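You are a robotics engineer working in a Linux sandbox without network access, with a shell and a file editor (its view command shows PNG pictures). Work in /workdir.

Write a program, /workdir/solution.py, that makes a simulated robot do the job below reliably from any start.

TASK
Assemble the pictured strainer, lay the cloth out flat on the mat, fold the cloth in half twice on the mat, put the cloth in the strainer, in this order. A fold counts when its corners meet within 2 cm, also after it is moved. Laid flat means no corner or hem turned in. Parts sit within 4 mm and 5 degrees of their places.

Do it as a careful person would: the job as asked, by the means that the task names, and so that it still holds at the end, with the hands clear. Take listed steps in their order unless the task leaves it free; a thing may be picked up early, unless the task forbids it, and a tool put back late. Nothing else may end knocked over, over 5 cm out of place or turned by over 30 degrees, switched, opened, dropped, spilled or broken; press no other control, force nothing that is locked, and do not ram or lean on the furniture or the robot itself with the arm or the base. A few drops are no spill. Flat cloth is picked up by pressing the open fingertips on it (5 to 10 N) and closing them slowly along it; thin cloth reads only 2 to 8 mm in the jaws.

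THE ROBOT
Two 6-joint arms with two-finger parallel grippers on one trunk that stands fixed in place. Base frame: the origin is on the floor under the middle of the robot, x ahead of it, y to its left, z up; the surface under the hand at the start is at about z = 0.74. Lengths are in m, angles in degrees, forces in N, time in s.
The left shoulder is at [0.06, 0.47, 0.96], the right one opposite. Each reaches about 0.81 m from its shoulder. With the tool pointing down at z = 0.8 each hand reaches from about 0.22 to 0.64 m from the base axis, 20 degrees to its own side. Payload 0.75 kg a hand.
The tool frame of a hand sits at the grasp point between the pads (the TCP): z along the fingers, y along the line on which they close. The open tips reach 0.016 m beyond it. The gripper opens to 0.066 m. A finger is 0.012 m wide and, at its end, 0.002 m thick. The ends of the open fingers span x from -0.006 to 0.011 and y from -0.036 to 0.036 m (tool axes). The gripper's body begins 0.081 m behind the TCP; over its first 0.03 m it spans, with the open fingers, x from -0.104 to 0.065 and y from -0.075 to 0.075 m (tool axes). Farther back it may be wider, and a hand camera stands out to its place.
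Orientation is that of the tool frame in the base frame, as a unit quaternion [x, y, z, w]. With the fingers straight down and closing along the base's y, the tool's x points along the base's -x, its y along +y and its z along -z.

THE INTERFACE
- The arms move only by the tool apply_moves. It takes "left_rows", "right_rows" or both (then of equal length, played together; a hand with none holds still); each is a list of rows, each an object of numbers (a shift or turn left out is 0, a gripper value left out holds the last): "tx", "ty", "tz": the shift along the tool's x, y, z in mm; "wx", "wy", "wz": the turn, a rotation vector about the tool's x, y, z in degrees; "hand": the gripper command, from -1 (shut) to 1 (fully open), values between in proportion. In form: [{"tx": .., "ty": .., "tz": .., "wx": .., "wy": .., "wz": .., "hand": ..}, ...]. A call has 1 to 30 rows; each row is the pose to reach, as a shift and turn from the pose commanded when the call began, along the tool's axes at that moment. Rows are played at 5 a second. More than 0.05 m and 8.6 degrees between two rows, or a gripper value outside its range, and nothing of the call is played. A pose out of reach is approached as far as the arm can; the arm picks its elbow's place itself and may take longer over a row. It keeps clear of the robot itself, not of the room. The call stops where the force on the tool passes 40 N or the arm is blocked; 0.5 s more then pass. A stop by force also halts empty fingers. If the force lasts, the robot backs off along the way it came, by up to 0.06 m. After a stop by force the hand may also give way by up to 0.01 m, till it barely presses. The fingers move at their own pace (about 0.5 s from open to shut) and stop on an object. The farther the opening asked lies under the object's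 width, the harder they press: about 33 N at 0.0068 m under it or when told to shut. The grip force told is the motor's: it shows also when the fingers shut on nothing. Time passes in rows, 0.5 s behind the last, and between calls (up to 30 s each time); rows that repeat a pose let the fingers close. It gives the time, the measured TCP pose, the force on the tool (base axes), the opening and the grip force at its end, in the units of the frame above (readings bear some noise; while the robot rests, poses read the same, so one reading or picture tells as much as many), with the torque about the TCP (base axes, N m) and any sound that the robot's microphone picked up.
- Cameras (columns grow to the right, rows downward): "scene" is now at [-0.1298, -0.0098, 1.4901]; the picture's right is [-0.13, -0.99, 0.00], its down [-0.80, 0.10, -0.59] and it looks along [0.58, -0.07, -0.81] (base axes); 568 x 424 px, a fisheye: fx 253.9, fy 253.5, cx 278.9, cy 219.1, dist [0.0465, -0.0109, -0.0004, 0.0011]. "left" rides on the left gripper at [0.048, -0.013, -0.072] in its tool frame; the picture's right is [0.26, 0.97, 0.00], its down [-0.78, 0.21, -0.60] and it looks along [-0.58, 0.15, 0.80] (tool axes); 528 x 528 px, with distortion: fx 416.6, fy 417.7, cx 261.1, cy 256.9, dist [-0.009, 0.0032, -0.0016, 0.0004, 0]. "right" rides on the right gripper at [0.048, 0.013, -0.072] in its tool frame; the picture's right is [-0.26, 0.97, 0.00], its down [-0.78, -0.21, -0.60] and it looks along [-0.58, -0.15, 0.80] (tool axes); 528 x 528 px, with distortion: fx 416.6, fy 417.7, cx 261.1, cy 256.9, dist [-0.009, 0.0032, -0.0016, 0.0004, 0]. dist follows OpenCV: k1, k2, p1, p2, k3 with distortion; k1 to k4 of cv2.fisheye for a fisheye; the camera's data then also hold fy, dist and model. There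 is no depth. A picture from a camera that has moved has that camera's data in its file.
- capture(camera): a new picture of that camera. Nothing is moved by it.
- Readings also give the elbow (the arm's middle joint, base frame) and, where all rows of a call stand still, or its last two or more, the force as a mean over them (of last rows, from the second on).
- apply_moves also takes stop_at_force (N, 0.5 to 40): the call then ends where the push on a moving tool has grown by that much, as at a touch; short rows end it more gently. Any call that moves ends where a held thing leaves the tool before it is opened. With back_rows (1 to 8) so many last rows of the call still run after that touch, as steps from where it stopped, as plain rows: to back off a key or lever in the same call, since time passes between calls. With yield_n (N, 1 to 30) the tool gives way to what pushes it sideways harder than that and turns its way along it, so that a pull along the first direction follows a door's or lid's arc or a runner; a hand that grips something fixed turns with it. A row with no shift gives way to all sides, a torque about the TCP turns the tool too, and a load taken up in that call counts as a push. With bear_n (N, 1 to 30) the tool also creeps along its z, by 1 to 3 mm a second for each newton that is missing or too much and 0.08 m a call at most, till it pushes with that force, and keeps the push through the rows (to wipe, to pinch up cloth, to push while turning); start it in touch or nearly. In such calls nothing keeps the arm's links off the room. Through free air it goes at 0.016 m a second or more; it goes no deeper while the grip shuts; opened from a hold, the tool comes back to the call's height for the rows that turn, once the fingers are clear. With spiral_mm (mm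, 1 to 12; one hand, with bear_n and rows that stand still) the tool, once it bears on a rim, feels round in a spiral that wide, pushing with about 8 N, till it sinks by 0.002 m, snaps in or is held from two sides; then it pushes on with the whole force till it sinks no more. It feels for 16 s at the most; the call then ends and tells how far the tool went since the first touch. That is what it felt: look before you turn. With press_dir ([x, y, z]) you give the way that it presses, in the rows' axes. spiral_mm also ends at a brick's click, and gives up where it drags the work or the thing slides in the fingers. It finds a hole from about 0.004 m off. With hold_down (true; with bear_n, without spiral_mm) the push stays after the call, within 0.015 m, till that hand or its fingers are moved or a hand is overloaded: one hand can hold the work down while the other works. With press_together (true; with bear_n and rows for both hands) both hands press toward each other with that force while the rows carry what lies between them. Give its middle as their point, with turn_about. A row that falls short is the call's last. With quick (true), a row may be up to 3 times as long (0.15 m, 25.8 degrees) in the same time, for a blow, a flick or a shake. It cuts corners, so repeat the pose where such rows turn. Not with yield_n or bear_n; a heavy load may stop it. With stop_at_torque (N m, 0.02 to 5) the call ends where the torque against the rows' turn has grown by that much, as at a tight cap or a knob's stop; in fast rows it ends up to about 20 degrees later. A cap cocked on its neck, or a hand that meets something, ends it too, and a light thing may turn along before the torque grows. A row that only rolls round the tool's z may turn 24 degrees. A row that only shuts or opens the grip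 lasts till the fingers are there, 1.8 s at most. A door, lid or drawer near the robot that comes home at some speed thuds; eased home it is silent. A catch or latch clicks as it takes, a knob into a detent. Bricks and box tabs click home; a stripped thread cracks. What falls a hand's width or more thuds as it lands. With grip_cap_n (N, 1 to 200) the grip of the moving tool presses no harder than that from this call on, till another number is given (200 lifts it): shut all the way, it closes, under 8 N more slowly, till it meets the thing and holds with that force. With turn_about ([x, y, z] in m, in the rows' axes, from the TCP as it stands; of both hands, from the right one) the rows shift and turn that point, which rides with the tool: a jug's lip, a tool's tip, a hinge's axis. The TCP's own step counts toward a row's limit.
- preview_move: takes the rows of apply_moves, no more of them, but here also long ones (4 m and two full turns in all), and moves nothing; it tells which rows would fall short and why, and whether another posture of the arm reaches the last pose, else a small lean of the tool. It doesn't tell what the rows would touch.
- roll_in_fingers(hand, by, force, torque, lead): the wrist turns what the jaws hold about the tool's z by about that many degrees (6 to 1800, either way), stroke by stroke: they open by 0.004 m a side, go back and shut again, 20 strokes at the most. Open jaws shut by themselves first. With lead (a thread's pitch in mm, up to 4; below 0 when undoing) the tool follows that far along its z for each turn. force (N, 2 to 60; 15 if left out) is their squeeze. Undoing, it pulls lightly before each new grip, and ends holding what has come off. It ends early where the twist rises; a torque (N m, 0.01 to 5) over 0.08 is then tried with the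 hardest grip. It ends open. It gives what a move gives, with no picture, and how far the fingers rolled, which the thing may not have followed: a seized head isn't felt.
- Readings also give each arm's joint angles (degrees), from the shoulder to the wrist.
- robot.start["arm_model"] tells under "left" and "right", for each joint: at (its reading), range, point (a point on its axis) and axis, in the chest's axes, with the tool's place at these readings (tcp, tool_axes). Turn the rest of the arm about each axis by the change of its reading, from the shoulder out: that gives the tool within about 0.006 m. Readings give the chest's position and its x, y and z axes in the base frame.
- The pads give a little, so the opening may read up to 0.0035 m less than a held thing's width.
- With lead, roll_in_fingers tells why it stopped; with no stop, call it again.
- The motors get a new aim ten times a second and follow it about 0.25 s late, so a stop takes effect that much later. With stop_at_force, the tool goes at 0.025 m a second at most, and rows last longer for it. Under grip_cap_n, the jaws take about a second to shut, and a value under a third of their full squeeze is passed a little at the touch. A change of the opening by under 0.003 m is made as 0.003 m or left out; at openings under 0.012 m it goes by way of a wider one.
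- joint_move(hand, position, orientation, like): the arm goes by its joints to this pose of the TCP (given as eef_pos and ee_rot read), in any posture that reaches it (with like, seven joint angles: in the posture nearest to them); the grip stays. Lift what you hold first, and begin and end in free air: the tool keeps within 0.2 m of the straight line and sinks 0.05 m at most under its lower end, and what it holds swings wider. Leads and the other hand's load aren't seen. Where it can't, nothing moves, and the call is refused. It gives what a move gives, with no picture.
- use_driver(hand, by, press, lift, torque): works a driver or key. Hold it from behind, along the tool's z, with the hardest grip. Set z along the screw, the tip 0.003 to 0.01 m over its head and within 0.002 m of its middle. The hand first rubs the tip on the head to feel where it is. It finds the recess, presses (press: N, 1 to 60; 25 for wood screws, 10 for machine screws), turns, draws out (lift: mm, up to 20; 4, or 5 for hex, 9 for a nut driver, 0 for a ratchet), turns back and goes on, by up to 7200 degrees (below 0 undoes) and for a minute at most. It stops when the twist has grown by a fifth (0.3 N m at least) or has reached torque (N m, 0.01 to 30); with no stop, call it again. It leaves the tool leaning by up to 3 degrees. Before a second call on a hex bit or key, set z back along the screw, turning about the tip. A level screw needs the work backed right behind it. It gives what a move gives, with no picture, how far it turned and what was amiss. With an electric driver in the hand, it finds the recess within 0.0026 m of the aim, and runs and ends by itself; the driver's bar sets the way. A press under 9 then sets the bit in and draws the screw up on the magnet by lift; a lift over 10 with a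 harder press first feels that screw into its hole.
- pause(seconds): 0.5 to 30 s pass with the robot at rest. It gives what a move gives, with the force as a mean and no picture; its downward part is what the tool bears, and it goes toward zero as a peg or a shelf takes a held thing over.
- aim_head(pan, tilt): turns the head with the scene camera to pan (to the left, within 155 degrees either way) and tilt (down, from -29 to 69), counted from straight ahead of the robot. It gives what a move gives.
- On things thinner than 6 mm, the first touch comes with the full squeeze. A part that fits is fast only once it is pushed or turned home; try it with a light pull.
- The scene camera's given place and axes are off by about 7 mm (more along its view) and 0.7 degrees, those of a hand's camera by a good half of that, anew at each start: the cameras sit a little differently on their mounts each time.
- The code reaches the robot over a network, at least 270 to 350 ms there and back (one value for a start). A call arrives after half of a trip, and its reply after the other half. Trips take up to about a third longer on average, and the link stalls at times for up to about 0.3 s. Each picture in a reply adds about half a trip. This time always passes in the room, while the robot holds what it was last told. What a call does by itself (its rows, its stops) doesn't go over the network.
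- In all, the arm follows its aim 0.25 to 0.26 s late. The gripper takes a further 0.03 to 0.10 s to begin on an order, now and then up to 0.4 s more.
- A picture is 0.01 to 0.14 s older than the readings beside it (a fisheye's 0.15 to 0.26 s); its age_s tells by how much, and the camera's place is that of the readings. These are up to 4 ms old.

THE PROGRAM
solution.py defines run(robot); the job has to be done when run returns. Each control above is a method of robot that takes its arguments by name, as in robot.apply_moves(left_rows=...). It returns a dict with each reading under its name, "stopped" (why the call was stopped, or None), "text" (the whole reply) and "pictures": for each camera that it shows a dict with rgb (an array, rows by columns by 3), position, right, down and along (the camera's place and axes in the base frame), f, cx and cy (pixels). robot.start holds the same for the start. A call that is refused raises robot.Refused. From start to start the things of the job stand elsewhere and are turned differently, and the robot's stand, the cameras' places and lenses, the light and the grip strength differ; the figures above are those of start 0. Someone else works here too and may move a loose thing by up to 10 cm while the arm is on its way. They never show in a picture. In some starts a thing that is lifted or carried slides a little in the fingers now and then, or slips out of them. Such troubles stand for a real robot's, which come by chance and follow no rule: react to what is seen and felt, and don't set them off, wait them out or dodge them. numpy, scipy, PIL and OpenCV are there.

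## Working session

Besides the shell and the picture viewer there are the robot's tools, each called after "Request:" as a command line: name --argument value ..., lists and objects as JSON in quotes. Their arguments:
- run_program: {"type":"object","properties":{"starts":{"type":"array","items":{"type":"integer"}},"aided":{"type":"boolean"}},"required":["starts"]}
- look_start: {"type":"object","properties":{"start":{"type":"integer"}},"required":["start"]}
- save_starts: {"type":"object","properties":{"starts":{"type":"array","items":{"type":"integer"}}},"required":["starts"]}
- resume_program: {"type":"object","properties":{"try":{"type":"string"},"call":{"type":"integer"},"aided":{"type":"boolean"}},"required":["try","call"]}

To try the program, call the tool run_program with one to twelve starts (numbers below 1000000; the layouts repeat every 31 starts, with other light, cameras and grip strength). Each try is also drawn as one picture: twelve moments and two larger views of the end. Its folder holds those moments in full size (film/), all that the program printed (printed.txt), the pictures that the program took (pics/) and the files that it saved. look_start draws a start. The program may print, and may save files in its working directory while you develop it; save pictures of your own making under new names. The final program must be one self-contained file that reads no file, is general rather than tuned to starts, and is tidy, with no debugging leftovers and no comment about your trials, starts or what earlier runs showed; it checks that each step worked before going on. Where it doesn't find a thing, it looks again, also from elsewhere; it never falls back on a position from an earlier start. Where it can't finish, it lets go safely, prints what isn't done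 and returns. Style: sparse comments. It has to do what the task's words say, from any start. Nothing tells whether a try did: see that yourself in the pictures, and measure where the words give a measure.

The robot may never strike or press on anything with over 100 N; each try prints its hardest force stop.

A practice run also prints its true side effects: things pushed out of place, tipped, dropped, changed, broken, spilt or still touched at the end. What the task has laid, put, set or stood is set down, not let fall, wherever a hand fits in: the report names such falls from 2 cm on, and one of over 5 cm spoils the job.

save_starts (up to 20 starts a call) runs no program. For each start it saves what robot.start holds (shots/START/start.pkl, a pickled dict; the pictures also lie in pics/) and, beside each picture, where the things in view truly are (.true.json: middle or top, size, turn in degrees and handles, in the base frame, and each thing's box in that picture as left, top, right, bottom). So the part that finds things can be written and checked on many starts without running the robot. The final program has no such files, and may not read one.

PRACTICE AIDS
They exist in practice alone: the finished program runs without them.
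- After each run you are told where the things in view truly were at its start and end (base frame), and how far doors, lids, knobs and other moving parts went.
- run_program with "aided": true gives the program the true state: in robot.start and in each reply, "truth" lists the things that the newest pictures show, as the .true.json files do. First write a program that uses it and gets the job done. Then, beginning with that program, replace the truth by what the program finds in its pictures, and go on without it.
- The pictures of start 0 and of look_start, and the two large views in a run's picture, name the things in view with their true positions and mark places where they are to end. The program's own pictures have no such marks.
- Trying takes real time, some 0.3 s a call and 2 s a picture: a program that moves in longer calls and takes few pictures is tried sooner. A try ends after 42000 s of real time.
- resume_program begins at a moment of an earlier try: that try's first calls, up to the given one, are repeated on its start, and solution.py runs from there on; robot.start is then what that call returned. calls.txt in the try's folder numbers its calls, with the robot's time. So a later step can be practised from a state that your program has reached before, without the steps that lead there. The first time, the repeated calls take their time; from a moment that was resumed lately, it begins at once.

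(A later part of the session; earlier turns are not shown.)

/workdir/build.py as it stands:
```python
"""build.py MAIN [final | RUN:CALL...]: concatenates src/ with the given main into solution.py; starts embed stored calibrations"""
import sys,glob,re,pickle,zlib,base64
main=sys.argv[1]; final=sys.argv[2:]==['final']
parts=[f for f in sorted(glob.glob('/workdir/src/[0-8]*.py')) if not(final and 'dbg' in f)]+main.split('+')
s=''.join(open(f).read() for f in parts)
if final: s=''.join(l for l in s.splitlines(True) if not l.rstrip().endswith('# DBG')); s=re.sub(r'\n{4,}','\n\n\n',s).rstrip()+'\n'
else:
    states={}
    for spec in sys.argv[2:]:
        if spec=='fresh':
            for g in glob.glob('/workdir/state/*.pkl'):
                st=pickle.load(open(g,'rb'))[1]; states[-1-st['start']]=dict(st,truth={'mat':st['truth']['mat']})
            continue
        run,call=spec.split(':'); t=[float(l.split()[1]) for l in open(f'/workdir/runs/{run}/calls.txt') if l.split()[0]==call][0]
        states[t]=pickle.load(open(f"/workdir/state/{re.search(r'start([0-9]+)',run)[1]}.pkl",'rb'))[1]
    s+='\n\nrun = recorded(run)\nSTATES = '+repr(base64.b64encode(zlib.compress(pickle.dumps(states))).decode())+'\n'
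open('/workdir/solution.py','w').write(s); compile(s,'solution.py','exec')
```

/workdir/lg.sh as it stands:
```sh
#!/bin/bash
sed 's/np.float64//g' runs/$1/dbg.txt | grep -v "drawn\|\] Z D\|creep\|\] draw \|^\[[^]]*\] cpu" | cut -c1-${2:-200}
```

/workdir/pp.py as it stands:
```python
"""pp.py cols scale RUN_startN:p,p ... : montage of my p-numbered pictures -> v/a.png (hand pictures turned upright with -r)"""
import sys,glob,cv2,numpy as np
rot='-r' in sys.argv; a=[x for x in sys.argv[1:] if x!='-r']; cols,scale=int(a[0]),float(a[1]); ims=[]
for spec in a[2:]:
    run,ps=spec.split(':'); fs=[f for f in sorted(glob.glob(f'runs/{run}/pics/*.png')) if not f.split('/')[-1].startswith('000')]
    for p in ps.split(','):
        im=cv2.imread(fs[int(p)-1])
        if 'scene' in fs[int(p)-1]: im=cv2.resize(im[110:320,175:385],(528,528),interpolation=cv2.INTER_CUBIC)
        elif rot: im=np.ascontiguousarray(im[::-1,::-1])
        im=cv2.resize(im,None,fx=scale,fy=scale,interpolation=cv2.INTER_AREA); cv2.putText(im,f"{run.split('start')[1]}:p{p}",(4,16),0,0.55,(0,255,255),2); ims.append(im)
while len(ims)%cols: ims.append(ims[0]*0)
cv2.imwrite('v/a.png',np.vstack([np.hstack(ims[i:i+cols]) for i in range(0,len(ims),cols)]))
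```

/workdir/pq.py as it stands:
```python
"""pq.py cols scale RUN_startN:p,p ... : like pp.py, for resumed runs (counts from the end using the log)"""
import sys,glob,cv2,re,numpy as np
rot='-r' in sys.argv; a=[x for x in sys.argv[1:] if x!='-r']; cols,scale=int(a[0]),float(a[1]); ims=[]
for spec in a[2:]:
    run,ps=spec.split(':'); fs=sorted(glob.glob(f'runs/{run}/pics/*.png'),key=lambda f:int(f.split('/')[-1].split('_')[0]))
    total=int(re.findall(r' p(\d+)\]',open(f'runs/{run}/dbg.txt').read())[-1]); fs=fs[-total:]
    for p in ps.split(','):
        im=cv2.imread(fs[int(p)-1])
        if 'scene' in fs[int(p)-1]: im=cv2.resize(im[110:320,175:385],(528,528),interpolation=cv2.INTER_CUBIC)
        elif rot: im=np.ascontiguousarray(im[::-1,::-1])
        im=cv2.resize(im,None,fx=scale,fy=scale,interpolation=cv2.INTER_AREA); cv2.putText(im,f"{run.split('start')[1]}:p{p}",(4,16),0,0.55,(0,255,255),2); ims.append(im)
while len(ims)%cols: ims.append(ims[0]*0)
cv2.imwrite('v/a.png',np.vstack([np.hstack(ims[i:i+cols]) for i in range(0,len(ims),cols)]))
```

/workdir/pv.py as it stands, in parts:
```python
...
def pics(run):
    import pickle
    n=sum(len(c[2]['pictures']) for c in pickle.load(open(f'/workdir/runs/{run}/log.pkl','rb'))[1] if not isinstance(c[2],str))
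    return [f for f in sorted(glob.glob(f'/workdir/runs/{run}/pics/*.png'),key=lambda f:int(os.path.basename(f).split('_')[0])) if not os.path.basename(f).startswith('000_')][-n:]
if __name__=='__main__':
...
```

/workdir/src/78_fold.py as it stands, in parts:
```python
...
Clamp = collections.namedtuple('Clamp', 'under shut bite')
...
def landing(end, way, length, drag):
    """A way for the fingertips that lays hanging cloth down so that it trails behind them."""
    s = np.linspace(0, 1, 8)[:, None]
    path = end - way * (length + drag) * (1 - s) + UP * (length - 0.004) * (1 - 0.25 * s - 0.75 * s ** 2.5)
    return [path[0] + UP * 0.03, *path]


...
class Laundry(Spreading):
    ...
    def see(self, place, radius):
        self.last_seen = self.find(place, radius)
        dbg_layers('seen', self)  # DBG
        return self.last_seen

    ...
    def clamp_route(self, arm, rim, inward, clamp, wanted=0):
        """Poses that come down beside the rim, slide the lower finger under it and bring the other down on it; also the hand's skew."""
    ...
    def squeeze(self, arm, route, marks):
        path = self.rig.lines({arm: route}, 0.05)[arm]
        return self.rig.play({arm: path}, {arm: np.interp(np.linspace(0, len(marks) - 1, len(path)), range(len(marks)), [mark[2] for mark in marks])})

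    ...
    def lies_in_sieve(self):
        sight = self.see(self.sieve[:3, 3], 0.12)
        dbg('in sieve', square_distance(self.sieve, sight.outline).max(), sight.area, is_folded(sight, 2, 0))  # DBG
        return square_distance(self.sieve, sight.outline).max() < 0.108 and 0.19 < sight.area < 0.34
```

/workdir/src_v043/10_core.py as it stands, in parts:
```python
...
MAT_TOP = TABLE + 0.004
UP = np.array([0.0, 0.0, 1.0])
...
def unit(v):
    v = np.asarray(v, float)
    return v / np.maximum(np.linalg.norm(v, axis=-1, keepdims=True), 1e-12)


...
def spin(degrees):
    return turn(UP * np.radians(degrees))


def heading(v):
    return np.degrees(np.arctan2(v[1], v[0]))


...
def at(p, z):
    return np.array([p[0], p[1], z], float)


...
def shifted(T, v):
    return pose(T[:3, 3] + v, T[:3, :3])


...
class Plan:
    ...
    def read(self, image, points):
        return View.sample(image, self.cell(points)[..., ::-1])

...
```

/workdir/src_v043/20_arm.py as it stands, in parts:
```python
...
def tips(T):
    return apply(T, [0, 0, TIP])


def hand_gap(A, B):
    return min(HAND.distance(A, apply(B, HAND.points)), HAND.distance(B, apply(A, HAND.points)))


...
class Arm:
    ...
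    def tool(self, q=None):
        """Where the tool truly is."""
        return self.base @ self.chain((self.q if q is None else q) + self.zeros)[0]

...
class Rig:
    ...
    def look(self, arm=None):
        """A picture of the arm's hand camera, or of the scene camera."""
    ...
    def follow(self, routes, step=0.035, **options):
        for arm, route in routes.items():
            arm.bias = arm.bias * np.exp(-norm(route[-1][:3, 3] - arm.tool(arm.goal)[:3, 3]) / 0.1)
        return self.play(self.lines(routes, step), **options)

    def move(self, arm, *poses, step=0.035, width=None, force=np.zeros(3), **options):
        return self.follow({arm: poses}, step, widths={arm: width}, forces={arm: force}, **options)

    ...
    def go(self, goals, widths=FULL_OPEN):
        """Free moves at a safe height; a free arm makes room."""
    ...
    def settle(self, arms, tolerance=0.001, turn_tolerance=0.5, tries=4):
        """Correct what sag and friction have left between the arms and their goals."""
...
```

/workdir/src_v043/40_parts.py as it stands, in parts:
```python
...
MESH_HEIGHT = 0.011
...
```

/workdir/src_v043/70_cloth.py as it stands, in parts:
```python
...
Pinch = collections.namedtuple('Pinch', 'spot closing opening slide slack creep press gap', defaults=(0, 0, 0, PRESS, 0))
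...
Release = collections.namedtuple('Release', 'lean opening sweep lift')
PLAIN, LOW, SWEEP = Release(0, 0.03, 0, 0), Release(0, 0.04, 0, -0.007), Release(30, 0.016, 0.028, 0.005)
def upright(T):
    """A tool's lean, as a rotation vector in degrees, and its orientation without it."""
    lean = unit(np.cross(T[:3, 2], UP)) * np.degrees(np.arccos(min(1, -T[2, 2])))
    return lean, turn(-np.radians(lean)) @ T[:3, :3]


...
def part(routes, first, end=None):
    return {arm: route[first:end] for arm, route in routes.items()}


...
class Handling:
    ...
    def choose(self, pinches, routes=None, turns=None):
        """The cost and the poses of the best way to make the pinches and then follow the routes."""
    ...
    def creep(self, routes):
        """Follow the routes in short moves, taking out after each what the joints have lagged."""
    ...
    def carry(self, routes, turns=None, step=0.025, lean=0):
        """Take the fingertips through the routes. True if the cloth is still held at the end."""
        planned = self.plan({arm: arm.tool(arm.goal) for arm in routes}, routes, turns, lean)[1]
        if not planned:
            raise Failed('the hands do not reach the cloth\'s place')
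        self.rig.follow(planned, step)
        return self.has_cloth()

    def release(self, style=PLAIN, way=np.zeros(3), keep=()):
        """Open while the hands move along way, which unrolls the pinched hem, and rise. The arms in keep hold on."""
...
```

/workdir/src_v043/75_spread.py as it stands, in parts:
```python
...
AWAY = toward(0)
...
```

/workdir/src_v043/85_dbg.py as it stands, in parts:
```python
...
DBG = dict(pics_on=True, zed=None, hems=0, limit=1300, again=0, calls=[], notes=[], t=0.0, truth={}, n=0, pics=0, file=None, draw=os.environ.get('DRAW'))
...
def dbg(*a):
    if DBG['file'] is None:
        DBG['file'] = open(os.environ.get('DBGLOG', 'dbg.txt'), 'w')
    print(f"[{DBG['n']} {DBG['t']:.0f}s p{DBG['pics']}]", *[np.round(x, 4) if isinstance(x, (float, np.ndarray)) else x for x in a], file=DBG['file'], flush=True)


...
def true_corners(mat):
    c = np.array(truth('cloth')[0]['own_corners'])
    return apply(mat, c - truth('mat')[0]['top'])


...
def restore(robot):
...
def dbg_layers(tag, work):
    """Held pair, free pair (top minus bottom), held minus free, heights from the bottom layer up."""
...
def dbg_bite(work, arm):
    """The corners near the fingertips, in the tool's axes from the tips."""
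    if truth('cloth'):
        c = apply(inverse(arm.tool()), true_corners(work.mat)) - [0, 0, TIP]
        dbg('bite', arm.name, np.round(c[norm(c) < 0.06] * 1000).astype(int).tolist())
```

```bash
cd /workdir; for r in 045_start13 046_start7; do ./lg.sh $r 200 | grep -E "Z |bite|pulled \[|STEP|in sieve"; done
```

```text
[1 976s p0] STEP nothing
[7 983s p2] Z seen held [3, -4, 3] free [2, -1, 14] h-f [-273, -36, -10] h [-22, -40] z [1, 15, 0, -3] most 278 [65.5, 65.5]
[7 983s p2] STEP turn_strip
[22 1010s p4] Z seen held [4, -5, 2] free [2, 0, 14] h-f [-273, -9, -6] h [6, -38] z [1, 15, 3, 1] most 276 [66.1, 65.8]
[22 1010s p4] STEP fold_again
[28 1023s p4] Z arched held [4, -5, 2] free [0, 0, 14] h-f [-268, -12, 1] h [10, -41] z [1, 15, 10, 8] most 270 [28.6, 55.7]
[36 1032s p5] Z under held [-12, -3, 14] free [-1, -1, 15] h-f [-257, -5, 4] h [19, -36] z [1, 16, 19, 5] most 264 [28.3, 55.7]
[38 1034s p6] Z clamped held [-17, -8, 6] free [1, 0, 15] h-f [-256, 5, 19] h [20, -26] z [1, 16, 30, 24] most 265 [28.3, 2.5]
[38 1034s p6] bite right [[32, 1, -20], [14, -1, -13]]
[41 1039s p7] Z handed held [-16, -6, 10] free [1, 0, 15] h-f [-256, 5, 20] h [20, -26] z [1, 16, 33, 23] most 264 [38.4, 2.5]
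[44 1044s p8] pulled [[-17.0, 101.5], [-13.6, -38.5], [258.4, -43.1], [264.5, 95.6]] 0.0053
[56 1062s p8] Z under held [-16, -8, 8] free [0, 0, 15] h-f [-261, 14, 19] h [-7, -27] z [1, 16, 31, 23] most 270 [50.1, 2.5]
[58 1064s p9] Z clamped held [-16, -8, 7] free [0, 0, 15] h-f [-261, 14, 19] h [-7, -27] z [1, 16, 31, 24] most 270 [2.5, 2.5]
[58 1064s p9] bite left []
[63 1076s p10] Z laid held [-3, -4, 3] free [1, 0, 15] h-f [-14, 8, 22] h [246, -34] z [1, 16, 32, 29] most 34 [2.2, 2.0]
[65 1078s p11] Z opened held [10, 1, -3] free [2, -4, 3] h-f [-7, 9, 6] h [253, -34] z [1, 4, 7, 10] most 18 [15.7, 15.7]
[66 1080s p11] Z left held [10, 1, -3] free [2, -4, 5] h-f [-6, 9, 4] h [254, -34] z [1, 6, 6, 9] most 16 [15.7, 15.7]
[67 1083s p11] Z released held [10, 1, -3] free [2, -4, 5] h-f [-6, 9, 4] h [254, -34] z [1, 6, 6, 9] most 16 [15.7, 15.7]
[71 1091s p13] Z seen held [10, 1, -3] free [2, -4, 5] h-f [-6, 9, 4] h [254, -34] z [1, 6, 6, 9] most 16 [65.8, 15.7]
[71 1091s p13] STEP pat
[85 1118s p15] Z seen held [6, 2, -1] free [1, -3, 7] h-f [-4, 9, 3] h [256, -35] z [1, 8, 7, 8] most 12 [66.1, 66.1]
[85 1118s p15] STEP find_strainer
[87 1122s p16] STEP slide
[103 1150s p20] Z seen held [5, 3, -2] free [1, -3, 7] h-f [-4, 9, 3] h [181, -19] z [1, 8, 6, 8] most 12 [66.1, 66.1]
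[103 1150s p20] STEP lift_into_sieve
[110 1166s p20] Z arched held [2, 2, -3] free [5, -2, 9] h-f [-4, 7, 4] h [187, -20] z [1, 10, 8, 11] most 11 [29.7, 56.0]
[118 1174s p21] Z under held [2, 0, -6] free [16, -4, 9] h-f [5, 9, 8] h [185, -19] z [4, 13, 13, 19] most 20 [29.7, 56.0]
[120 1177s p22] Z clamped held [1, 2, -4] free [27, -10, 20] h-f [14, 8, 15] h [182, -17] z [1, 21, 24, 28] most 38 [30.2, 3.9]
[120 1177s p22] bite right [[-31, -13, -25], [-31, -2, -15], [-30, 0, -19], [-3, -24, -5]]
[123 1182s p23] Z handed held [0, 1, -2] free [21, -11, 18] h-f [13, 7, 16] h [181, -19] z [1, 19, 25, 27] most 35 [38.1, 3.9]
[127 1195s p23] Z hung held [0, -2, -3] free [26, -11, 26] h-f [19, 12, 21] h [88, -239] z [262, 288, 295, 298] most 48 [66.1, 3.9]
[129 1201s p24] Z laid held [1, -1, -1] free [17, -11, 30] h-f [11, 10, 19] h [179, -386] z [59, 89, 93, 94] most 40 [66.1, 3.9]
[131 1203s p25] Z opened held [1, 0, -2] free [8, -12, 24] h-f [6, 8, 24] h [181, -388] z [59, 83, 94, 96] most 38 [66.1, 16.0]
[132 1205s p25] Z left held [1, -1, -2] free [-3, -17, 2] h-f [-3, 0, 12] h [184, -394] z [59, 61, 71, 73] most 17 [66.1, 16.0]
[133 1207s p25] Z released held [1, -1, -1] free [-3, -17, 1] h-f [-3, 0, 12] h [184, -394] z [59, 60, 71, 72] most 17 [66.1, 16.0]
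[141 1218s p29] Z seen held [1, -1, -1] free [-3, -17, 1] h-f [-3, 0, 12] h [184, -394] z [59, 60, 71, 72] most 17 [66.1, 66.1]
[141 1218s p29] in sieve 0.0872 0.244 False
[1 721s p0] STEP nothing
[10 729s p4] Z seen held [1, 0, 2] free [-11, 16, 20] h-f [-268, -30, -13] h [-23, -14] z [1, 21, -1, -3] most 274 [66.0, 66.0]
[10 729s p4] STEP turn_strip
[25 757s p6] Z seen held [2, -1, 1] free [-10, 17, 20] h-f [-267, -22, -9] h [7, -18] z [1, 21, 2, 1] most 273 [65.6, 65.6]
[25 757s p6] STEP fold_again
[32 771s p6] Z arched held [2, -1, 1] free [-10, 16, 20] h-f [-261, -26, -9] h [14, -22] z [1, 21, 2, 1] most 267 [28.4, 55.6]
[40 780s p7] Z under held [4, -1, 19] free [-10, 16, 20] h-f [-259, -22, 1] h [16, -18] z [1, 21, 21, 2] most 266 [28.3, 55.6]
[42 784s p8] Z clamped held [7, 4, 27] free [-10, 16, 20] h-f [-259, -23, 3] h [16, -19] z [1, 21, 28, 1] most 267 [31.0, 1.9]
[42 784s p8] bite right [[25, -4, -27], [32, -28, -14]]
[45 788s p9] Z handed held [8, 5, 27] free [-10, 16, 20] h-f [-259, -23, 3] h [16, -19] z [1, 21, 28, 1] most 268 [38.1, 1.9]
[48 792s p10] pulled [[-15.2, 115.6], [-3.5, -20.9], [271.8, -7.2], [265.3, 133.2]] 0.0077
[60 811s p10] Z under held [5, 6, 28] free [-11, 16, 21] h-f [-265, -20, 2] h [-3, -19] z [1, 22, 28, 0] most 273 [50.0, 1.9]
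[62 813s p11] Z clamped held [6, 5, 29] free [-11, 16, 21] h-f [-266, -19, 3] h [-3, -18] z [1, 22, 29, 0] most 274 [2.2, 1.9]
[62 813s p11] bite left []
[67 824s p12] Z laid held [91, -134, 18] free [-9, 15, 16] h-f [-59, 55, 17] h [210, 55] z [1, 17, 35, 17] most 169 [1.7, 1.9]
[69 826s p13] Z opened held [106, -124, 10] free [-5, 4, 11] h-f [-59, 59, 11] h [211, 54] z [1, 12, 22, 12] most 168 [15.5, 15.6]
[70 828s p13] Z left held [106, -125, 7] free [-6, 4, 12] h-f [-59, 59, 9] h [211, 53] z [1, 13, 19, 12] most 168 [15.5, 15.6]
[71 830s p13] Z released held [106, -125, 7] free [-6, 4, 12] h-f [-59, 59, 9] h [211, 53] z [1, 13, 19, 12] most 168 [15.5, 15.6]
[74 836s p15] Z seen held [106, -125, 7] free [-6, 4, 12] h-f [-59, 59, 9] h [211, 53] z [1, 13, 19, 12] most 168 [65.7, 65.6]
[74 836s p15] STEP pat
[86 860s p17] Z seen held [103, -130, 3] free [-5, 2, 10] h-f [-57, 60, 8] h [210, 53] z [1, 11, 15, 12] most 168 [65.7, 66.0]
[86 860s p17] STEP find_strainer
[88 864s p18] STEP slide
[105 899s p22] Z seen held [113, -122, 4] free [-5, 3, 10] h-f [-62, 57, 7] h [130, 54] z [1, 11, 15, 11] most 170 [65.7, 66.0]
[105 899s p22] STEP lift_into_sieve
[112 913s p22] Z arched held [111, -118, 7] free [-8, 10, 12] h-f [-57, 54, 7] h [142, 51] z [1, 13, 17, 10] most 166 [29.9, 56.0]
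[120 922s p23] Z under held [109, -117, 5] free [-17, 5, 11] h-f [-54, 57, 7] h [141, 52] z [1, 12, 16, 11] most 166 [29.7, 56.0]
[122 924s p24] Z clamped held [110, -108, 18] free [-24, 12, 22] h-f [-50, 58, 8] h [141, 56] z [1, 23, 29, 11] most 166 [29.7, 2.4]
[122 924s p24] bite right [[-37, 2, -18], [-20, -2, -13], [-45, -27, -10]]
[125 928s p25] Z backed out held [109, -119, 2] free [-15, 5, 10] h-f [-54, 57, 6] h [141, 51] z [1, 11, 13, 11] most 166 [29.7, 55.6]
[128 934s p25] Z handed held [111, -123, 1] free [-9, 6, 7] h-f [-57, 57, 7] h [138, 50] z [1, 8, 12, 11] most 168 [37.7, 55.6]
[136 945s p29] Z seen held [111, -123, 1] free [-9, 6, 7] h-f [-57, 57, 7] h [138, 50] z [1, 8, 12, 11] most 168 [65.7, 65.6]
[136 945s p29] STEP lift_into_sieve
[143 964s p29] Z arched held [108, -117, 1] free [-13, 7, 8] h-f [-55, 56, 7] h [147, 47] z [1, 9, 12, 11] most 165 [28.6, 55.6]
[150 972s p30] Z under held [106, -118, 3] free [-17, 6, 9] h-f [-54, 56, 6] h [146, 46] z [1, 10, 13, 10] most 165 [28.4, 55.6]
[152 974s p31] Z clamped held [107, -116, 13] free [-23, 8, 14] h-f [-51, 58, 8] h [147, 47] z [1, 15, 23, 10] most 167 [28.4, 2.9]
[152 974s p31] bite right [[-38, -8, -24], [-24, -12, -16], [-47, -28, -15]]
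[155 978s p32] Z handed held [113, -116, 18] free [-21, 7, 16] h-f [-54, 58, 11] h [145, 46] z [1, 17, 29, 11] most 170 [38.4, 2.9]
[159 993s p32] Z hung held [95, -59, 133] free [-49, -28, 205] h-f [-65, 20, 60] h [43, -211] z [85, 290, 314, 181] most 234 [66.0, 2.9]
[161 998s p33] Z laid held [111, -113, 13] free [-5, -163, 6] h-f [-50, -28, 14] h [128, -333] z [84, 90, 108, 95] most 167 [66.0, 2.9]
[163 1001s p34] Z opened held [117, -124, 1] free [-4, -168, -5] h-f [-52, -30, 11] h [127, -338] z [84, 79, 93, 92] most 176 [66.0, 15.6]
[164 1002s p34] Z left held [119, -127, -17] free [0, -172, -23] h-f [-53, -29, 11] h [128, -339] z [84, 61, 75, 92] most 179 [66.0, 15.6]
[165 1004s p34] Z released held [116, -129, -32] free [0, -172, -24] h-f [-53, -30, 4] h [128, -340] z [84, 60, 60, 92] most 182 [66.0, 15.6]
[169 1010s p36] Z seen held [116, -129, -32] free [0, -172, -24] h-f [-53, -30, 4] h [128, -340] z [84, 60, 60, 92] most 182 [66.0, 66.0]
[169 1010s p36] in sieve 0.1332 0.2797 False
```

```bash
cd /workdir && sed -n 131,163p src/85_dbg.py; sed -n 213,231p src/85_dbg.py; sed -n 244,247p src/85_dbg.py; grep -n "def " src/10_core.py src/60_cloth_vision.py | cut -c1-140; grep -n -A6 "def tool_down" src/10_core.py; cat lg.sh; grep -n -E "^(61[2-9]) " runs/045_start13/calls.txt | cut -c1-100
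```

```text
def true_corners(mat):
    c = np.array(truth('cloth')[0]['own_corners'])
    return apply(mat, c - truth('mat')[0]['top'])


def show(tag, mat):
    c = true_corners(mat)
    dbg(tag, 'open', truth('cloth')[0]['lies_open'], 'top', truth('cloth')[0]['top_z'], np.round((c - [0, mat[1, 3], MAT_TOP]) * 1000).astype(int).tolist(),
        'sides', np.round(norm(c - np.roll(c, -1, 0)) * 1000).astype(int))
    return c


def restore(robot):
    import zlib, base64
    states = pickle.loads(zlib.decompress(base64.b64decode(STATES)))
    st = states[min(states, key=lambda k: abs(k - robot.start['time_s']))] if robot.start['time_s'] else states[-1 - which(robot)]
    rig = Rig.__new__(Rig)
    rig.robot, rig.stopped, rig.holding = robot, None, []
    rig.left, rig.right = rig.arms = Arm.__new__(Arm), Arm.__new__(Arm)
    rig.scene_error, rig.scene_balance = st['scene']
    for arm, name in zip(rig.arms, ('left', 'right')):
        arm.lens = (np.array([417., 417.]), np.array([261., 257.]))
        arm.__dict__.update(st['arms'][name])
    rig.rest(0.5)
    for arm in rig.arms:
        arm.goal, arm.lost = arm.q, True
    DBG['truth'] = {**st['truth'], **DBG['truth']}
    dbg('restored', st['start'])
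    note('cal', mat=st['mat'], cams={a.name: (a.balance, a.fingers) for a in rig.arms} | {'scene': (rig.scene_balance, None)}, true_mat=np.array(truth('mat')[0]['top']))
    return rig, st['mat'], st['sieve']



def dbg_mark(work, quad):
    if truth('cloth'):
        nl, nr, fr, fl = [dbg_ids(work, p)[0] for p in quad]
        DBG['zed'] = (nr, fr), (nl, fl)
        dbg_cloth('marked', work)


def dbg_layers(tag, work):
    """Held pair, free pair (top minus bottom), held minus free, heights from the bottom layer up."""
    if not truth('cloth') or not DBG['zed']:
        return dbg('Z', tag, dbg_widths(work))
    c = true_corners(work.mat)
    (hb, ht), (fb, ft) = DBG['zed']
    i = lambda v: np.round(np.asarray(v) * 1000).astype(int).tolist()
    held, free = (c[hb] + c[ht]) / 2, (c[fb] + c[ft]) / 2
    dbg('Z', tag, 'held', i(c[ht] - c[hb]), 'free', i(c[ft] - c[fb]), 'h-f', i(held - free), 'h', i(held[:2] - [work.middle[0] - MAT_HALF, work.middle[1]]),
        'z', i(c[[fb, ft, ht, hb], 2] - MAT_TOP), 'most', int(1000 * norm(c[:, None] - c[None]).max()), dbg_widths(work))


def dbg_lower_tip(arm):
    return round(1000 * (apply(arm.tool(), [[0, y * (arm.width / 2 + 0.002), TIP] for y in (1, -1)])[:, 2].min() - TABLE), 1)


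src/10_core.py:23:def unit(v):
src/10_core.py:28:def norm(v):
src/10_core.py:32:def turn(rotvec):
src/10_core.py:36:def rotvec(R):
src/10_core.py:40:def spin(degrees):
src/10_core.py:44:def heading(v):
src/10_core.py:48:def toward(degrees):
src/10_core.py:52:def wrap(degrees, period=360):
src/10_core.py:56:def at(p, z):
src/10_core.py:60:def pose(p, R=np.eye(3)):
src/10_core.py:66:def apply(T, points):
src/10_core.py:70:def inverse(T):
src/10_core.py:74:def shifted(T, v):
src/10_core.py:78:def backed(T, distance):
src/10_core.py:82:def nudged(T, x):
src/10_core.py:87:def difference(A, B):
src/10_core.py:92:def orthonormal(M):
src/10_core.py:97:def tool_down(yaw, lean=0.0, lean_heading=None):
src/10_core.py:103:def least_squares(residuals, x, scale=1.0, steps=5):
src/10_core.py:114:def disc(radius):
src/10_core.py:119:def blur(image, sigma):
src/10_core.py:128:    def __init__(self, picture, balance, hidden=None):
src/10_core.py:139:    def develop(self, balance):
src/10_core.py:148:    def eye(self):
src/10_core.py:151:    def project(self, points):
src/10_core.py:167:    def own_rays(self, pixels):
src/10_core.py:173:    def land(self, own_rays, z):
src/10_core.py:178:    def sample(image, pixels, outside=0.0):
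src/10_core.py:185:    def __init__(self, centre, half_x, half_y, step):
src/10_core.py:192:    def place(self, cells):
src/10_core.py:196:    def cell(self, points):
src/10_core.py:199:    def map(self, view, *images):
src/10_core.py:205:    def read(self, image, points):
src/10_core.py:208:    def box(self, mask):
src/60_cloth_vision.py:11:def stripes(view):
src/60_cloth_vision.py:15:def paleness(view):
src/60_cloth_vision.py:19:def linen(view):
src/60_cloth_vision.py:33:def bright(view):
src/60_cloth_vision.py:39:def cloth_places(view):
src/60_cloth_vision.py:50:def line_through(points):
src/60_cloth_vision.py:56:def crossing(a, b):
src/60_cloth_vision.py:63:    def __init__(self, views, centre, half=0.3, step=0.001):
src/60_cloth_vision.py:91:    def inward(self, p, radius=0.03):
src/60_cloth_vision.py:95:    def gap(self, p):
src/60_cloth_vision.py:98:    def walk(self, start, steps):
src/60_cloth_vision.py:101:    def shading(self, p):
src/60_cloth_vision.py:107:    def unlike_corner(self, place, inward):
src/60_cloth_vision.py:120:    def corners(self):
src/60_cloth_vision.py:138:    def legs(self, corner):
src/60_cloth_vision.py:145:    def off_hem(self, a, b):
src/60_cloth_vision.py:152:    def pairs(self):
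src/60_cloth_vision.py:158:    def quad(self):
src/60_cloth_vision.py:171:    def rectangle(self, trust=1.0):
97:def tool_down(yaw, lean=0.0, lean_heading=None):
98-    """Fingers down, the hand camera looking along yaw; the tips then swung by lean toward lean_heading."""
99-    axis = np.cross(toward(yaw if lean_heading is None else lean_heading), UP)
100-    return turn(axis * np.radians(lean)) @ spin(yaw) @ np.diag([-1.0, 1.0, -1.0])
101-
102-
103-def least_squares(residuals, x, scale=1.0, steps=5):
#!/bin/bash
sed 's/np.float64//g' runs/$1/dbg.txt | grep -v "drawn\|\] Z D\|creep\|\] draw \|^\[[^]]*\] cpu" | cut -c1-${2:-200}
612:612 1116.0 s apply_moves
613:613 1116.3 s capture
614:614 1117.9 s apply_moves
615:615 1118.4 s capture
616:616 1121.8 s apply_moves
617:617 1122.2 s capture
618:618 1125.8 s apply_moves
619:619 1128.3 s apply_moves
```

```bash
cd /workdir && cat > exp/b1.py <<'EOF'


def pop():
    lines = open('/workdir/QUEUE').read().strip().split('\n')
    open('/workdir/QUEUE', 'w').write('\n'.join(lines[1:] or lines))
    dbg('VARIANT', lines[0])
    return eval('dict(' + lines[0] + ')')


def spine_carry(work, depth=0.012, opening=0.044, drag=0.02, **_):
    rig, right = work.rig, work.rig.right
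    c = true_corners(work.mat).mean(0)
    sight = work.see(c + [-0.07, 0.07, 0], 0.12)
    quad = sight.quad()
    inward = spin(90) @ unit(quad[1] - quad[0])
    pinch = Pinch((quad[0] + quad[1]) / 2 + inward * depth, heading(inward), opening, creep=0.006)
    length = 0.138 - depth - opening / 2
    path = landing(work.sieve[:3, 3] - AWAY * (length - 0.069) + UP * (MESH_HEIGHT + 0.014), -AWAY, length, drag)
    route = [pinch.spot + UP * 0.04, at(pinch.spot + AWAY * 0.03, 0.88), at(pinch.spot + AWAY * 0.04, path[0][2]), *path]
    turns = {right: np.r_[0, 0, 0, [-heading(inward)] * len(path)]}
    poses = work.choose({right: pinch}, {right: route}, turns)[1]
    if not work.pinch({right: pinch}, poses):
        return False
    dbg_layers('pinched', work); rig.look(right)
    work.carry({right: route[:4]}, part(turns, 0, 4), 0.018)
    rig.rest(1)
    dbg_layers('hung', work); rig.look(); rig.look(right)
    work.carry({right: route[4:]}, step=0.018, lean=np.cross(AWAY, UP) * 30)
    dbg_layers('laid', work); rig.look(right)
    work.release(Release(30, 0.03, 0.02, 0.005), -AWAY)
    return work.lies_in_sieve()


def trace(work, mode='cross', s=0.11, inset=0.035, opening=0.05, slide=0.0, lift=0.05, enter=0.02, depth=0.022, z=0.003, low=0.02, crest=0.028, **_):
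    rig, left, right = work.rig, work.rig.left, work.rig.right
    (hb, ht), (fb, ft) = DBG['zed']
    c = true_corners(work.mat)
    corner, along = at(c[hb], MAT_TOP), unit(at(c[fb] - c[hb], 0))
    inward = spin(90) @ along
    pinch = Pinch(corner + along * s + inward * inset, heading(along if mode == 'cross' else inward), opening, slide)
    poses = work.choose({left: pinch})[1]
    if not work.pinch({left: pinch}, poses):
        return False
    dbg_layers('pinched', work); rig.look(left)
    lean = np.cross(-inward, UP) * 40
    work.carry({left: [pinch.spot + UP * 0.02, pinch.spot + UP * (0.02 + lift) / 2, pinch.spot + UP * lift, pinch.spot + UP * lift]}, step=0.01, lean=lean)
    dbg_layers('lifted', work); dbg('lean', upright(left.tool())[0])
    clamp = Clamp([(-0.022, 0.011, 0.056), (-0.008, 0.004 + z, 0.056), (depth, 0.004 + z, 0.056)],
                  [(depth + 0.005 * k, 0.004 + z + 0.011 * k, 0.056 * (1 - k)) for k in (0.25, 0.5, 0.7, 0.85, 1)], 0.018)
    route, skew = work.clamp_route(right, corner + along * (s - enter), inward, clamp, 0)
    dbg('gap', [hand_gap(left.tool(), T) for T in route[:4]])
    rig.go({right: route[0]}, 0.056)
    rig.follow({right: route[1:2]}, 0.022)
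    rig.settle([right], 0.0015, 0.7, 2)
    rig.look(right)
    work.creep({right: route[2:4]})
    dbg_layers('under', work); rig.look(right)
    work.carry({left: [pinch.spot + UP * low]}, step=0.01, lean=lean)
    dbg_layers('lowered', work); rig.look(right)
    T, gone = route[3], 0
    for _ in range(8):
        rest = (tips(T) - true_corners(work.mat)[hb]) @ along - crest
        if rest < 0.003:
            break
        step = min(rest, 0.02)
        T, gone = shifted(T, -along * step), gone + step
        work.creep({right: [T]})
        dbg_layers('traced %d' % (gone * 1000), work); rig.look(right)
    route = [shifted(S, -along * gone) for S in route]
    work.squeeze(right, route[4:], clamp.shut)
    dbg_layers('clamped', work); dbg_bite(work, right); rig.look(right)
    rig.holding.append(right)
    work.carry({left: [pinch.spot + UP * 0.01]}, step=0.01, lean=lean)
    work.release(PLAIN, keep=[right])
    dbg_layers('handed', work)
    rig.move(right, shifted(route[-1], -along * 0.03), step=0.006)
    dbg_layers('pulled', work)
    work.look(corner + along * 0.13 + inward * 0.07, 0.17)
    rig.holding = []


def run(robot):
    rig, mat, sieve = restore(robot)
    work = Laundry(rig, mat, sieve)
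    DBG['limit'] = DBG['t'] + 600
    c = true_corners(mat)
    if np.ptp(c[:, :2], axis=0).max() > 0.2:
        order = np.argsort(c[:, 0])
        DBG['zed'] = [sorted(pair, key=lambda i: c[i, 2]) for pair in (order[:2], order[2:])]
    else:
        a, b, c, d = np.argsort(c[:, 2])
        DBG['zed'] = (d, c), (a, b)
    dbg_layers('begin', work)
    V = pop()
    globals()[V.pop('do')](work, **V)
EOF
python3 build.py exp/b1.py 037_start4:384 037_start7:393 037_start15:341 037_start0:423 037_start13:530 045_start13:615 037_start4:436 037_start7:531 037_start13:577
cat > QUEUE <<'EOF'
do='trace'
do='trace', mode='fence', inset=0.012, opening=0.04, enter=0.035
do='spine_carry'
EOF
```

```text
(no output)
```

Request:
resume_program --try "037_start7" --call 393 --aided true

```text
start 7: the program ran to its end; ended at 783 s after 42 calls; force stops 0; side effects: strain cloth is still touched; picture: runs/047_start7/film.png
truly, at the start (base frame, m): bearer rail middle [0.557, -0.435, 0.757], turned -92.0 degrees; bearer rail middle [0.603, -0.37, 0.757], turned -90.0 degrees; bearer rail middle [0.653, -0.29, 0.757], turned -98.0 degrees; strainer middle [0.385, 0.282, 0.758], turned -84.0 degrees; cloth middle [0.596, 0.262, 0.756], its own corners [[0.646, 0.353, 0.741], [0.627, 0.245, 0.741], [0.562, 0.154, 0.741], [0.618, 0.323, 0.742]], 25% lying open; mat top [0.453, -0.05, 0.744], turned 90.0 degrees; strain sieve top [0.385, 0.282, 0.751], turned -84.0 degrees; stoneware dish middle [0.398, -0.375, 0.765], turned -90.0 degrees
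truly, at the end (base frame, m): bearer rail middle [0.323, -0.374, 0.791], turned -90.0 degrees; bearer rail middle [0.398, -0.374, 0.791], turned -90.0 degrees; bearer rail middle [0.473, -0.376, 0.791], turned -90.0 degrees; strainer middle [0.397, -0.374, 0.809], turned -90.0 degrees; cloth middle [0.372, -0.004, 0.749], its own corners [[0.251, -0.026, 0.766], [0.496, -0.048, 0.766], [0.506, -0.065, 0.745], [0.262, -0.075, 0.783]], 47% lying open; mat top [0.453, -0.05, 0.744], turned 90.0 degrees; strain sieve top [0.397, -0.374, 0.802], turned -90.0 degrees; stoneware dish middle [0.398, -0.375, 0.765], turned -90.0 degrees
```

```bash
cd /workdir && ./lg.sh 047_start7 220; python3 pq.py 4 0.75 047_start7:1,2,3,4,5,6,7,8,9,10
```

```text
[1 721s p0] restored 7
[1 721s p0] Z begin held [1, 0, 2] free [-11, 16, 20] h-f [-268, -30, -13] h [-23, -14] z [1, 21, -1, -3] most 274 [66.0, 66.0]
[1 721s p0] VARIANT do='trace'
[9 734s p0] pressed [('left', array([-0.4, -0.4,  1.3, -0.2, -0. , -0.1]), [-0.6, 0.2, 11.7], array([-0.1,  1. ,  0. ]), 0)]
[10 741s p0] pinched [('left', 0.0047, array([-0.5,  1.7,  1.5]))] [50]
[10 741s p0] Z pinched held [2, -2, 2] free [-9, 17, 20] h-f [-238, -25, -10] h [-6, -18] z [1, 21, 2, 0] most 243 [4.7, 66.0]
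[12 744s p1] Z lifted held [-1, 0, 8] free [-6, 17, 17] h-f [-204, -31, -5] h [15, -37] z [1, 18, 9, 1] most 208 [4.6, 66.0]
[12 744s p1] lean [-31.5019   0.2839   0.    ]
[12 744s p1] clamp right 55 0 [ 0.3402 -0.0316  0.7596]
[12 744s p1] gap [(0.056892500877170495), (0.04336468048798257), (0.030570906849101687), (0.007208061881370416)]
[24 760s p2] Z under held [-26, 32, 19] free [-8, 16, 18] h-f [-201, -14, 4] h [17, -20] z [1, 19, 23, 4] most 219 [4.6, 55.8]
[26 762s p3] Z lowered held [-21, 47, 5] free [-10, 18, 21] h-f [-207, -7, 1] h [11, -12] z [1, 22, 15, 10] most 223 [4.6, 55.1]
[30 767s p4] Z traced 20 held [-13, 50, -5] free [-9, 18, 21] h-f [-216, 2, 7] h [1, -3] z [1, 22, 16, 21] most 230 [4.6, 56.0]
[33 770s p5] Z traced 33 held [-10, 50, -12] free [-9, 18, 21] h-f [-216, 4, 10] h [1, -1] z [1, 22, 16, 28] most 229 [4.6, 56.0]
[35 772s p6] Z clamped held [-10, 49, -18] free [-10, 18, 21] h-f [-214, 9, 20] h [4, 4] z [1, 22, 23, 41] most 228 [4.6, 3.0]
[35 772s p6] bite right [[33, 10, 4], [23, -4, -46]]
[39 778s p7] Z handed held [-11, 49, -17] free [-10, 17, 20] h-f [-219, 9, 21] h [4, 3] z [1, 21, 23, 40] most 234 [29.8, 3.0]
[40 780s p7] Z pulled held [-10, 49, -17] free [-10, 17, 21] h-f [-244, 6, 18] h [-21, 0] z [1, 22, 21, 38] most 257 [29.8, 3.0]Traceback (most recent call last):
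  File "/workdir/pq.py", line 8, in <module>
    im=cv2.imread(fs[int(p)-1])
                  ~~^^^^^^^^^^
IndexError: list index out of range
```

View /workdir/v/a.png

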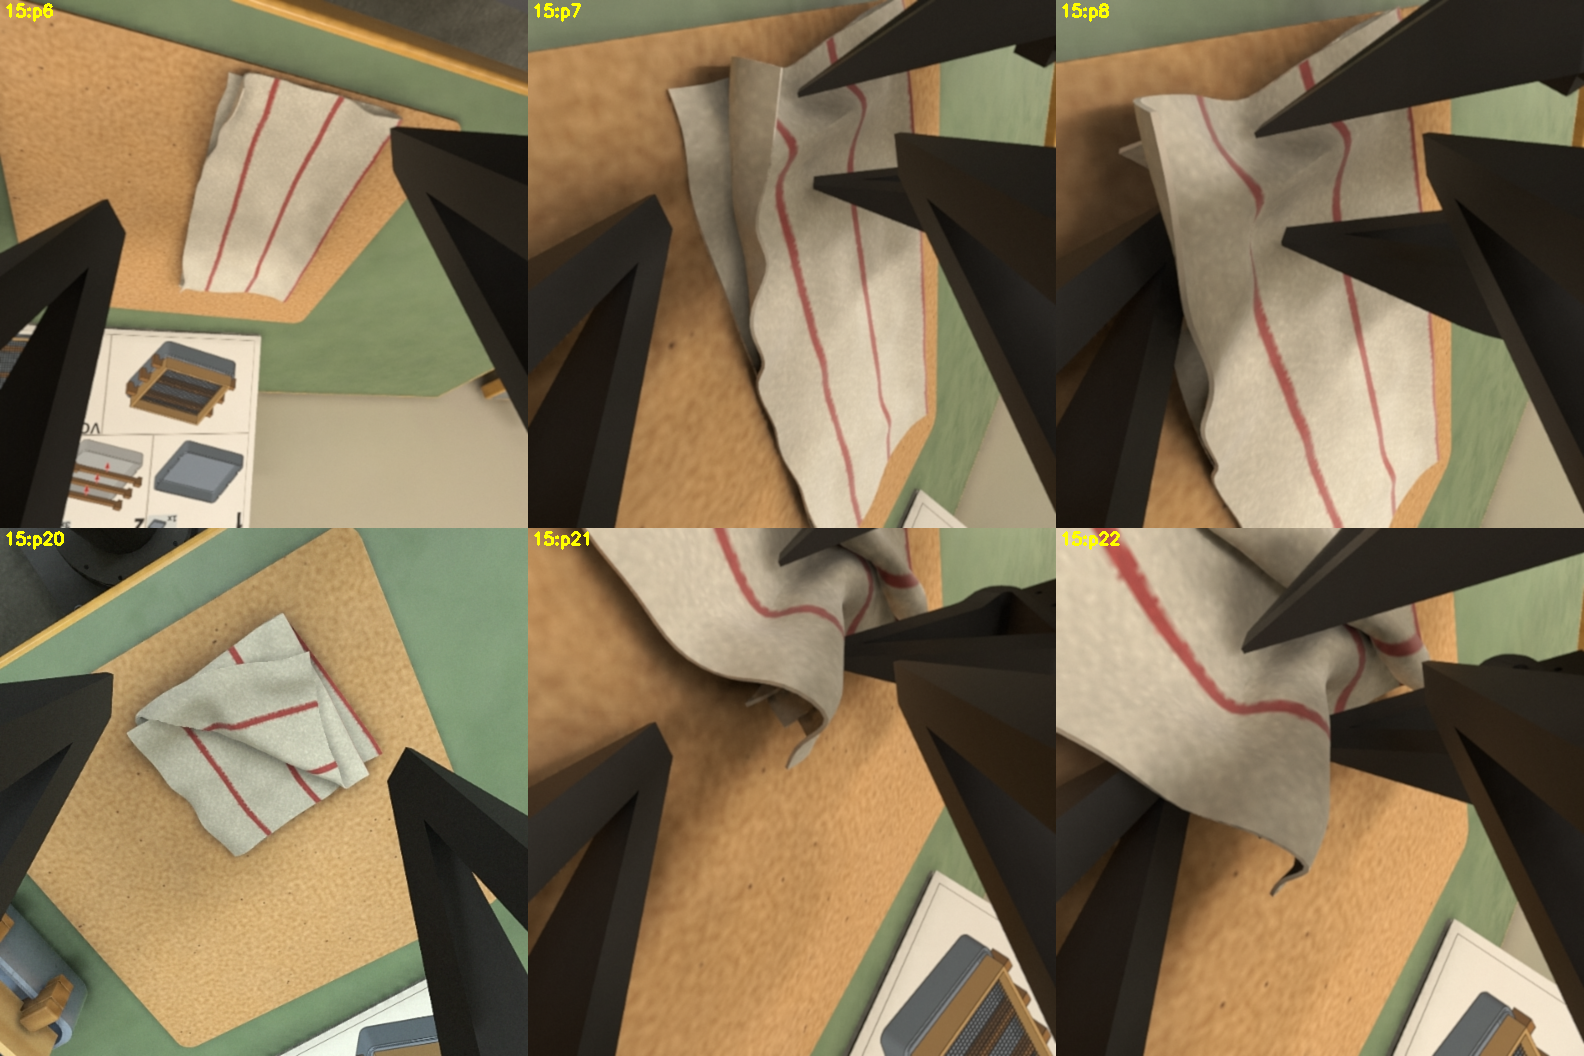

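```bash
cd /workdir && cat > pl.py <<'EOF'
"""pl.py cols scale RUN_startN:count ... : the last pictures of runs"""
import sys,glob,cv2,numpy as np
a=sys.argv[1:]; cols,scale=int(a[0]),float(a[1]); ims=[]
for spec in a[2:]:
    run,n=spec.split(':'); fs=sorted(glob.glob(f'runs/{run}/pics/*.png'),key=lambda f:int(f.split('/')[-1].split('_')[0]))
    for f in (fs[-int(n):] if ',' not in n else [fs[-int(k)] for k in n.split(',') if k]):
        im=cv2.imread(f)
        if 'scene' in f: im=cv2.resize(im[110:320,235:445],(528,528),interpolation=cv2.INTER_CUBIC)
        im=cv2.resize(im,None,fx=scale,fy=scale,interpolation=cv2.INTER_AREA); cv2.putText(im,f"{run[:3]} {f.split('/')[-1][:-4]}",(4,16),0,0.5,(0,255,255),2); ims.append(im)
while len(ims)%cols: ims.append(ims[0]*0)
cv2.imwrite('v/a.png',np.vstack([np.hstack(ims[i:i+cols]) for i in range(0,len(ims),cols)]))
EOF
python3 pl.py 4 0.75 047_start7:8
```

```text
(no output)
```

View /workdir/v/a.png

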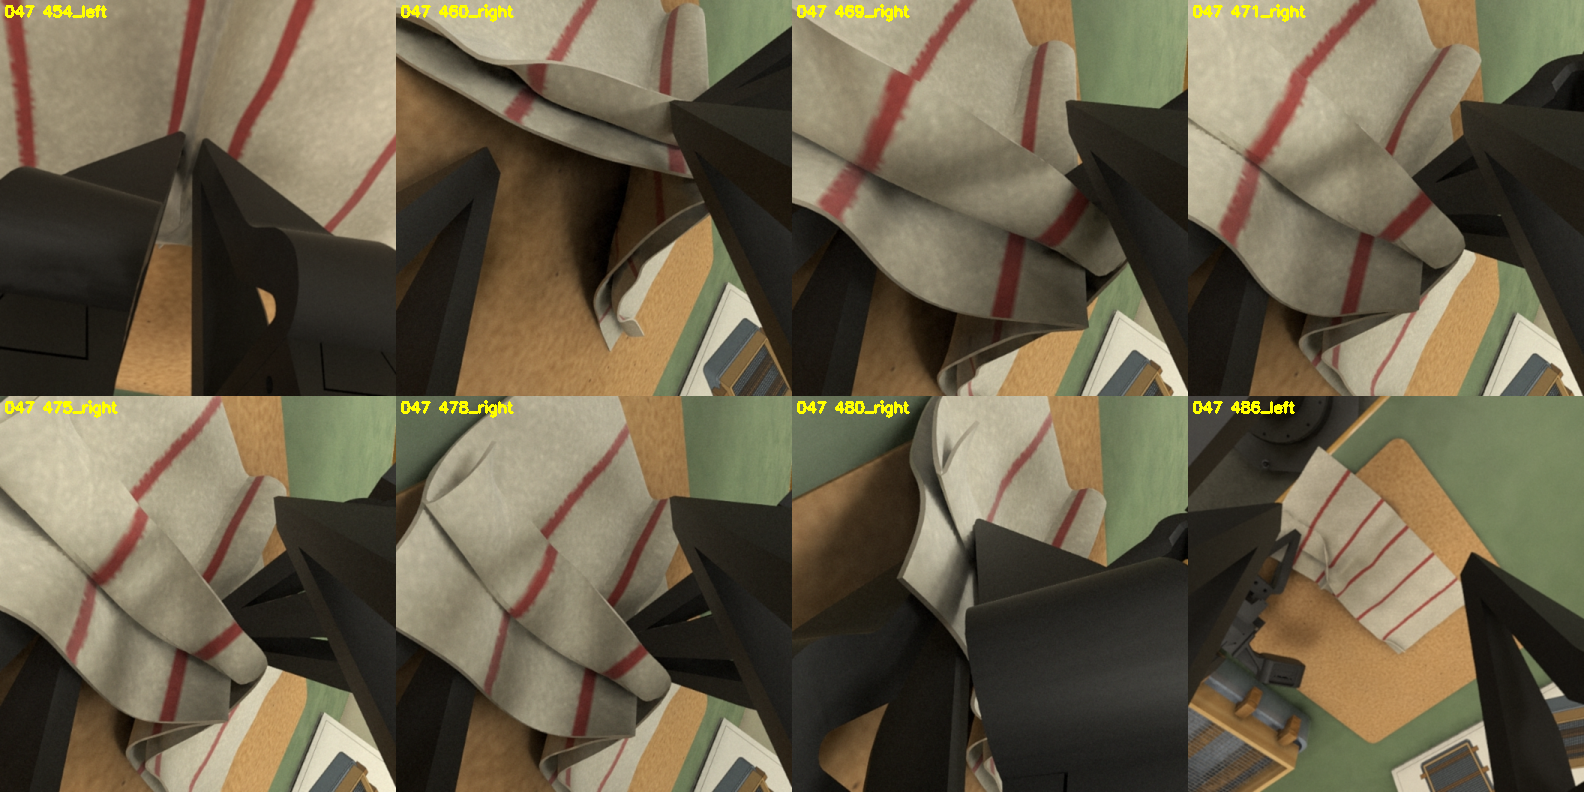

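```bash
cd /workdir && cat > QUEUE <<'EOF'
do='trace', s=0.085, lift=0.021, enter=0.008, depth=0.016, low=0.014
do='trace', s=0.085, lift=0.021, enter=0.008, depth=0.016, low=0.014
do='spine_carry'
EOF
sed -i 's/\[pinch.spot + UP \* 0.02, pinch.spot + UP \* (0.02 + lift) \/ 2,/[pinch.spot + UP * 0.008, pinch.spot + UP * (0.008 + lift) \/ 2, pinch.spot + UP * lift,/' exp/b1.py
cat > bb.sh <<'EOF'
python3 build.py exp/b1.py 037_start4:384 037_start7:393 037_start15:341 037_start0:423 037_start13:530 045_start13:615 037_start4:436 037_start7:531 037_start13:577
EOF
sh bb.sh
```

```text
(no output)
```

Request:
resume_program --try "037_start7" --call 393 --aided true

```text
start 7: the program ran to its end; ended at 781 s after 45 calls; force stops 0; side effects: strain cloth is still touched; picture: runs/048_start7/film.png
truly, at the start (base frame, m): bearer rail middle [0.557, -0.435, 0.757], turned -92.0 degrees; bearer rail middle [0.603, -0.37, 0.757], turned -90.0 degrees; bearer rail middle [0.653, -0.29, 0.757], turned -98.0 degrees; strainer middle [0.385, 0.282, 0.758], turned -84.0 degrees; cloth middle [0.596, 0.262, 0.756], its own corners [[0.646, 0.353, 0.741], [0.627, 0.245, 0.741], [0.562, 0.154, 0.741], [0.618, 0.323, 0.742]], 25% lying open; mat top [0.453, -0.05, 0.744], turned 90.0 degrees; strain sieve top [0.385, 0.282, 0.751], turned -84.0 degrees; stoneware dish middle [0.398, -0.375, 0.765], turned -90.0 degrees
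truly, at the end (base frame, m): bearer rail middle [0.323, -0.374, 0.791], turned -90.0 degrees; bearer rail middle [0.398, -0.374, 0.791], turned -90.0 degrees; bearer rail middle [0.473, -0.376, 0.791], turned -90.0 degrees; strainer middle [0.397, -0.374, 0.809], turned -90.0 degrees; cloth middle [0.376, 0.005, 0.748], its own corners [[0.29, -0.072, 0.777], [0.496, -0.038, 0.766], [0.51, -0.052, 0.745], [0.263, -0.07, 0.741]], 47% lying open; mat top [0.453, -0.05, 0.744], turned 90.0 degrees; strain sieve top [0.397, -0.374, 0.802], turned -90.0 degrees; stoneware dish middle [0.398, -0.375, 0.765], turned -90.0 degrees
```

Request:
resume_program --try "037_start15" --call 341 --aided true

```text
start 15: the program ran to its end; ended at 720 s after 42 calls; force stops 0; side effects: strain cloth is still touched; picture: runs/049_start15/film.png
truly, at the start (base frame, m): bearer rail middle [0.557, -0.347, 0.757], turned -93.0 degrees; bearer rail middle [0.614, -0.312, 0.757], turned -91.0 degrees; bearer rail middle [0.648, -0.32, 0.757], turned -90.0 degrees; strainer middle [0.375, 0.356, 0.758], turned -86.0 degrees; cloth middle [0.566, 0.329, 0.757], its own corners [[0.644, 0.415, 0.741], [0.633, 0.318, 0.746], [0.521, 0.264, 0.741], [0.547, 0.348, 0.784]], 30% lying open; mat top [0.453, 0.0, 0.744], turned 90.0 degrees; strain sieve top [0.375, 0.356, 0.751], turned -86.0 degrees; stoneware dish middle [0.398, -0.325, 0.765], turned -90.0 degrees
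truly, at the end (base frame, m): bearer rail middle [0.322, -0.325, 0.791], turned -90.0 degrees; bearer rail middle [0.398, -0.324, 0.791], turned -90.0 degrees; bearer rail middle [0.473, -0.324, 0.791], turned -90.0 degrees; strainer middle [0.398, -0.324, 0.809], turned -90.0 degrees; cloth middle [0.373, 0.046, 0.748], its own corners [[0.514, -0.003, 0.745], [0.504, -0.004, 0.759], [0.265, -0.03, 0.776], [0.251, -0.026, 0.741]], 48% lying open; mat top [0.453, 0.0, 0.744], turned 90.0 degrees; stoneware dish middle [0.398, -0.325, 0.765], turned -90.0 degrees
```

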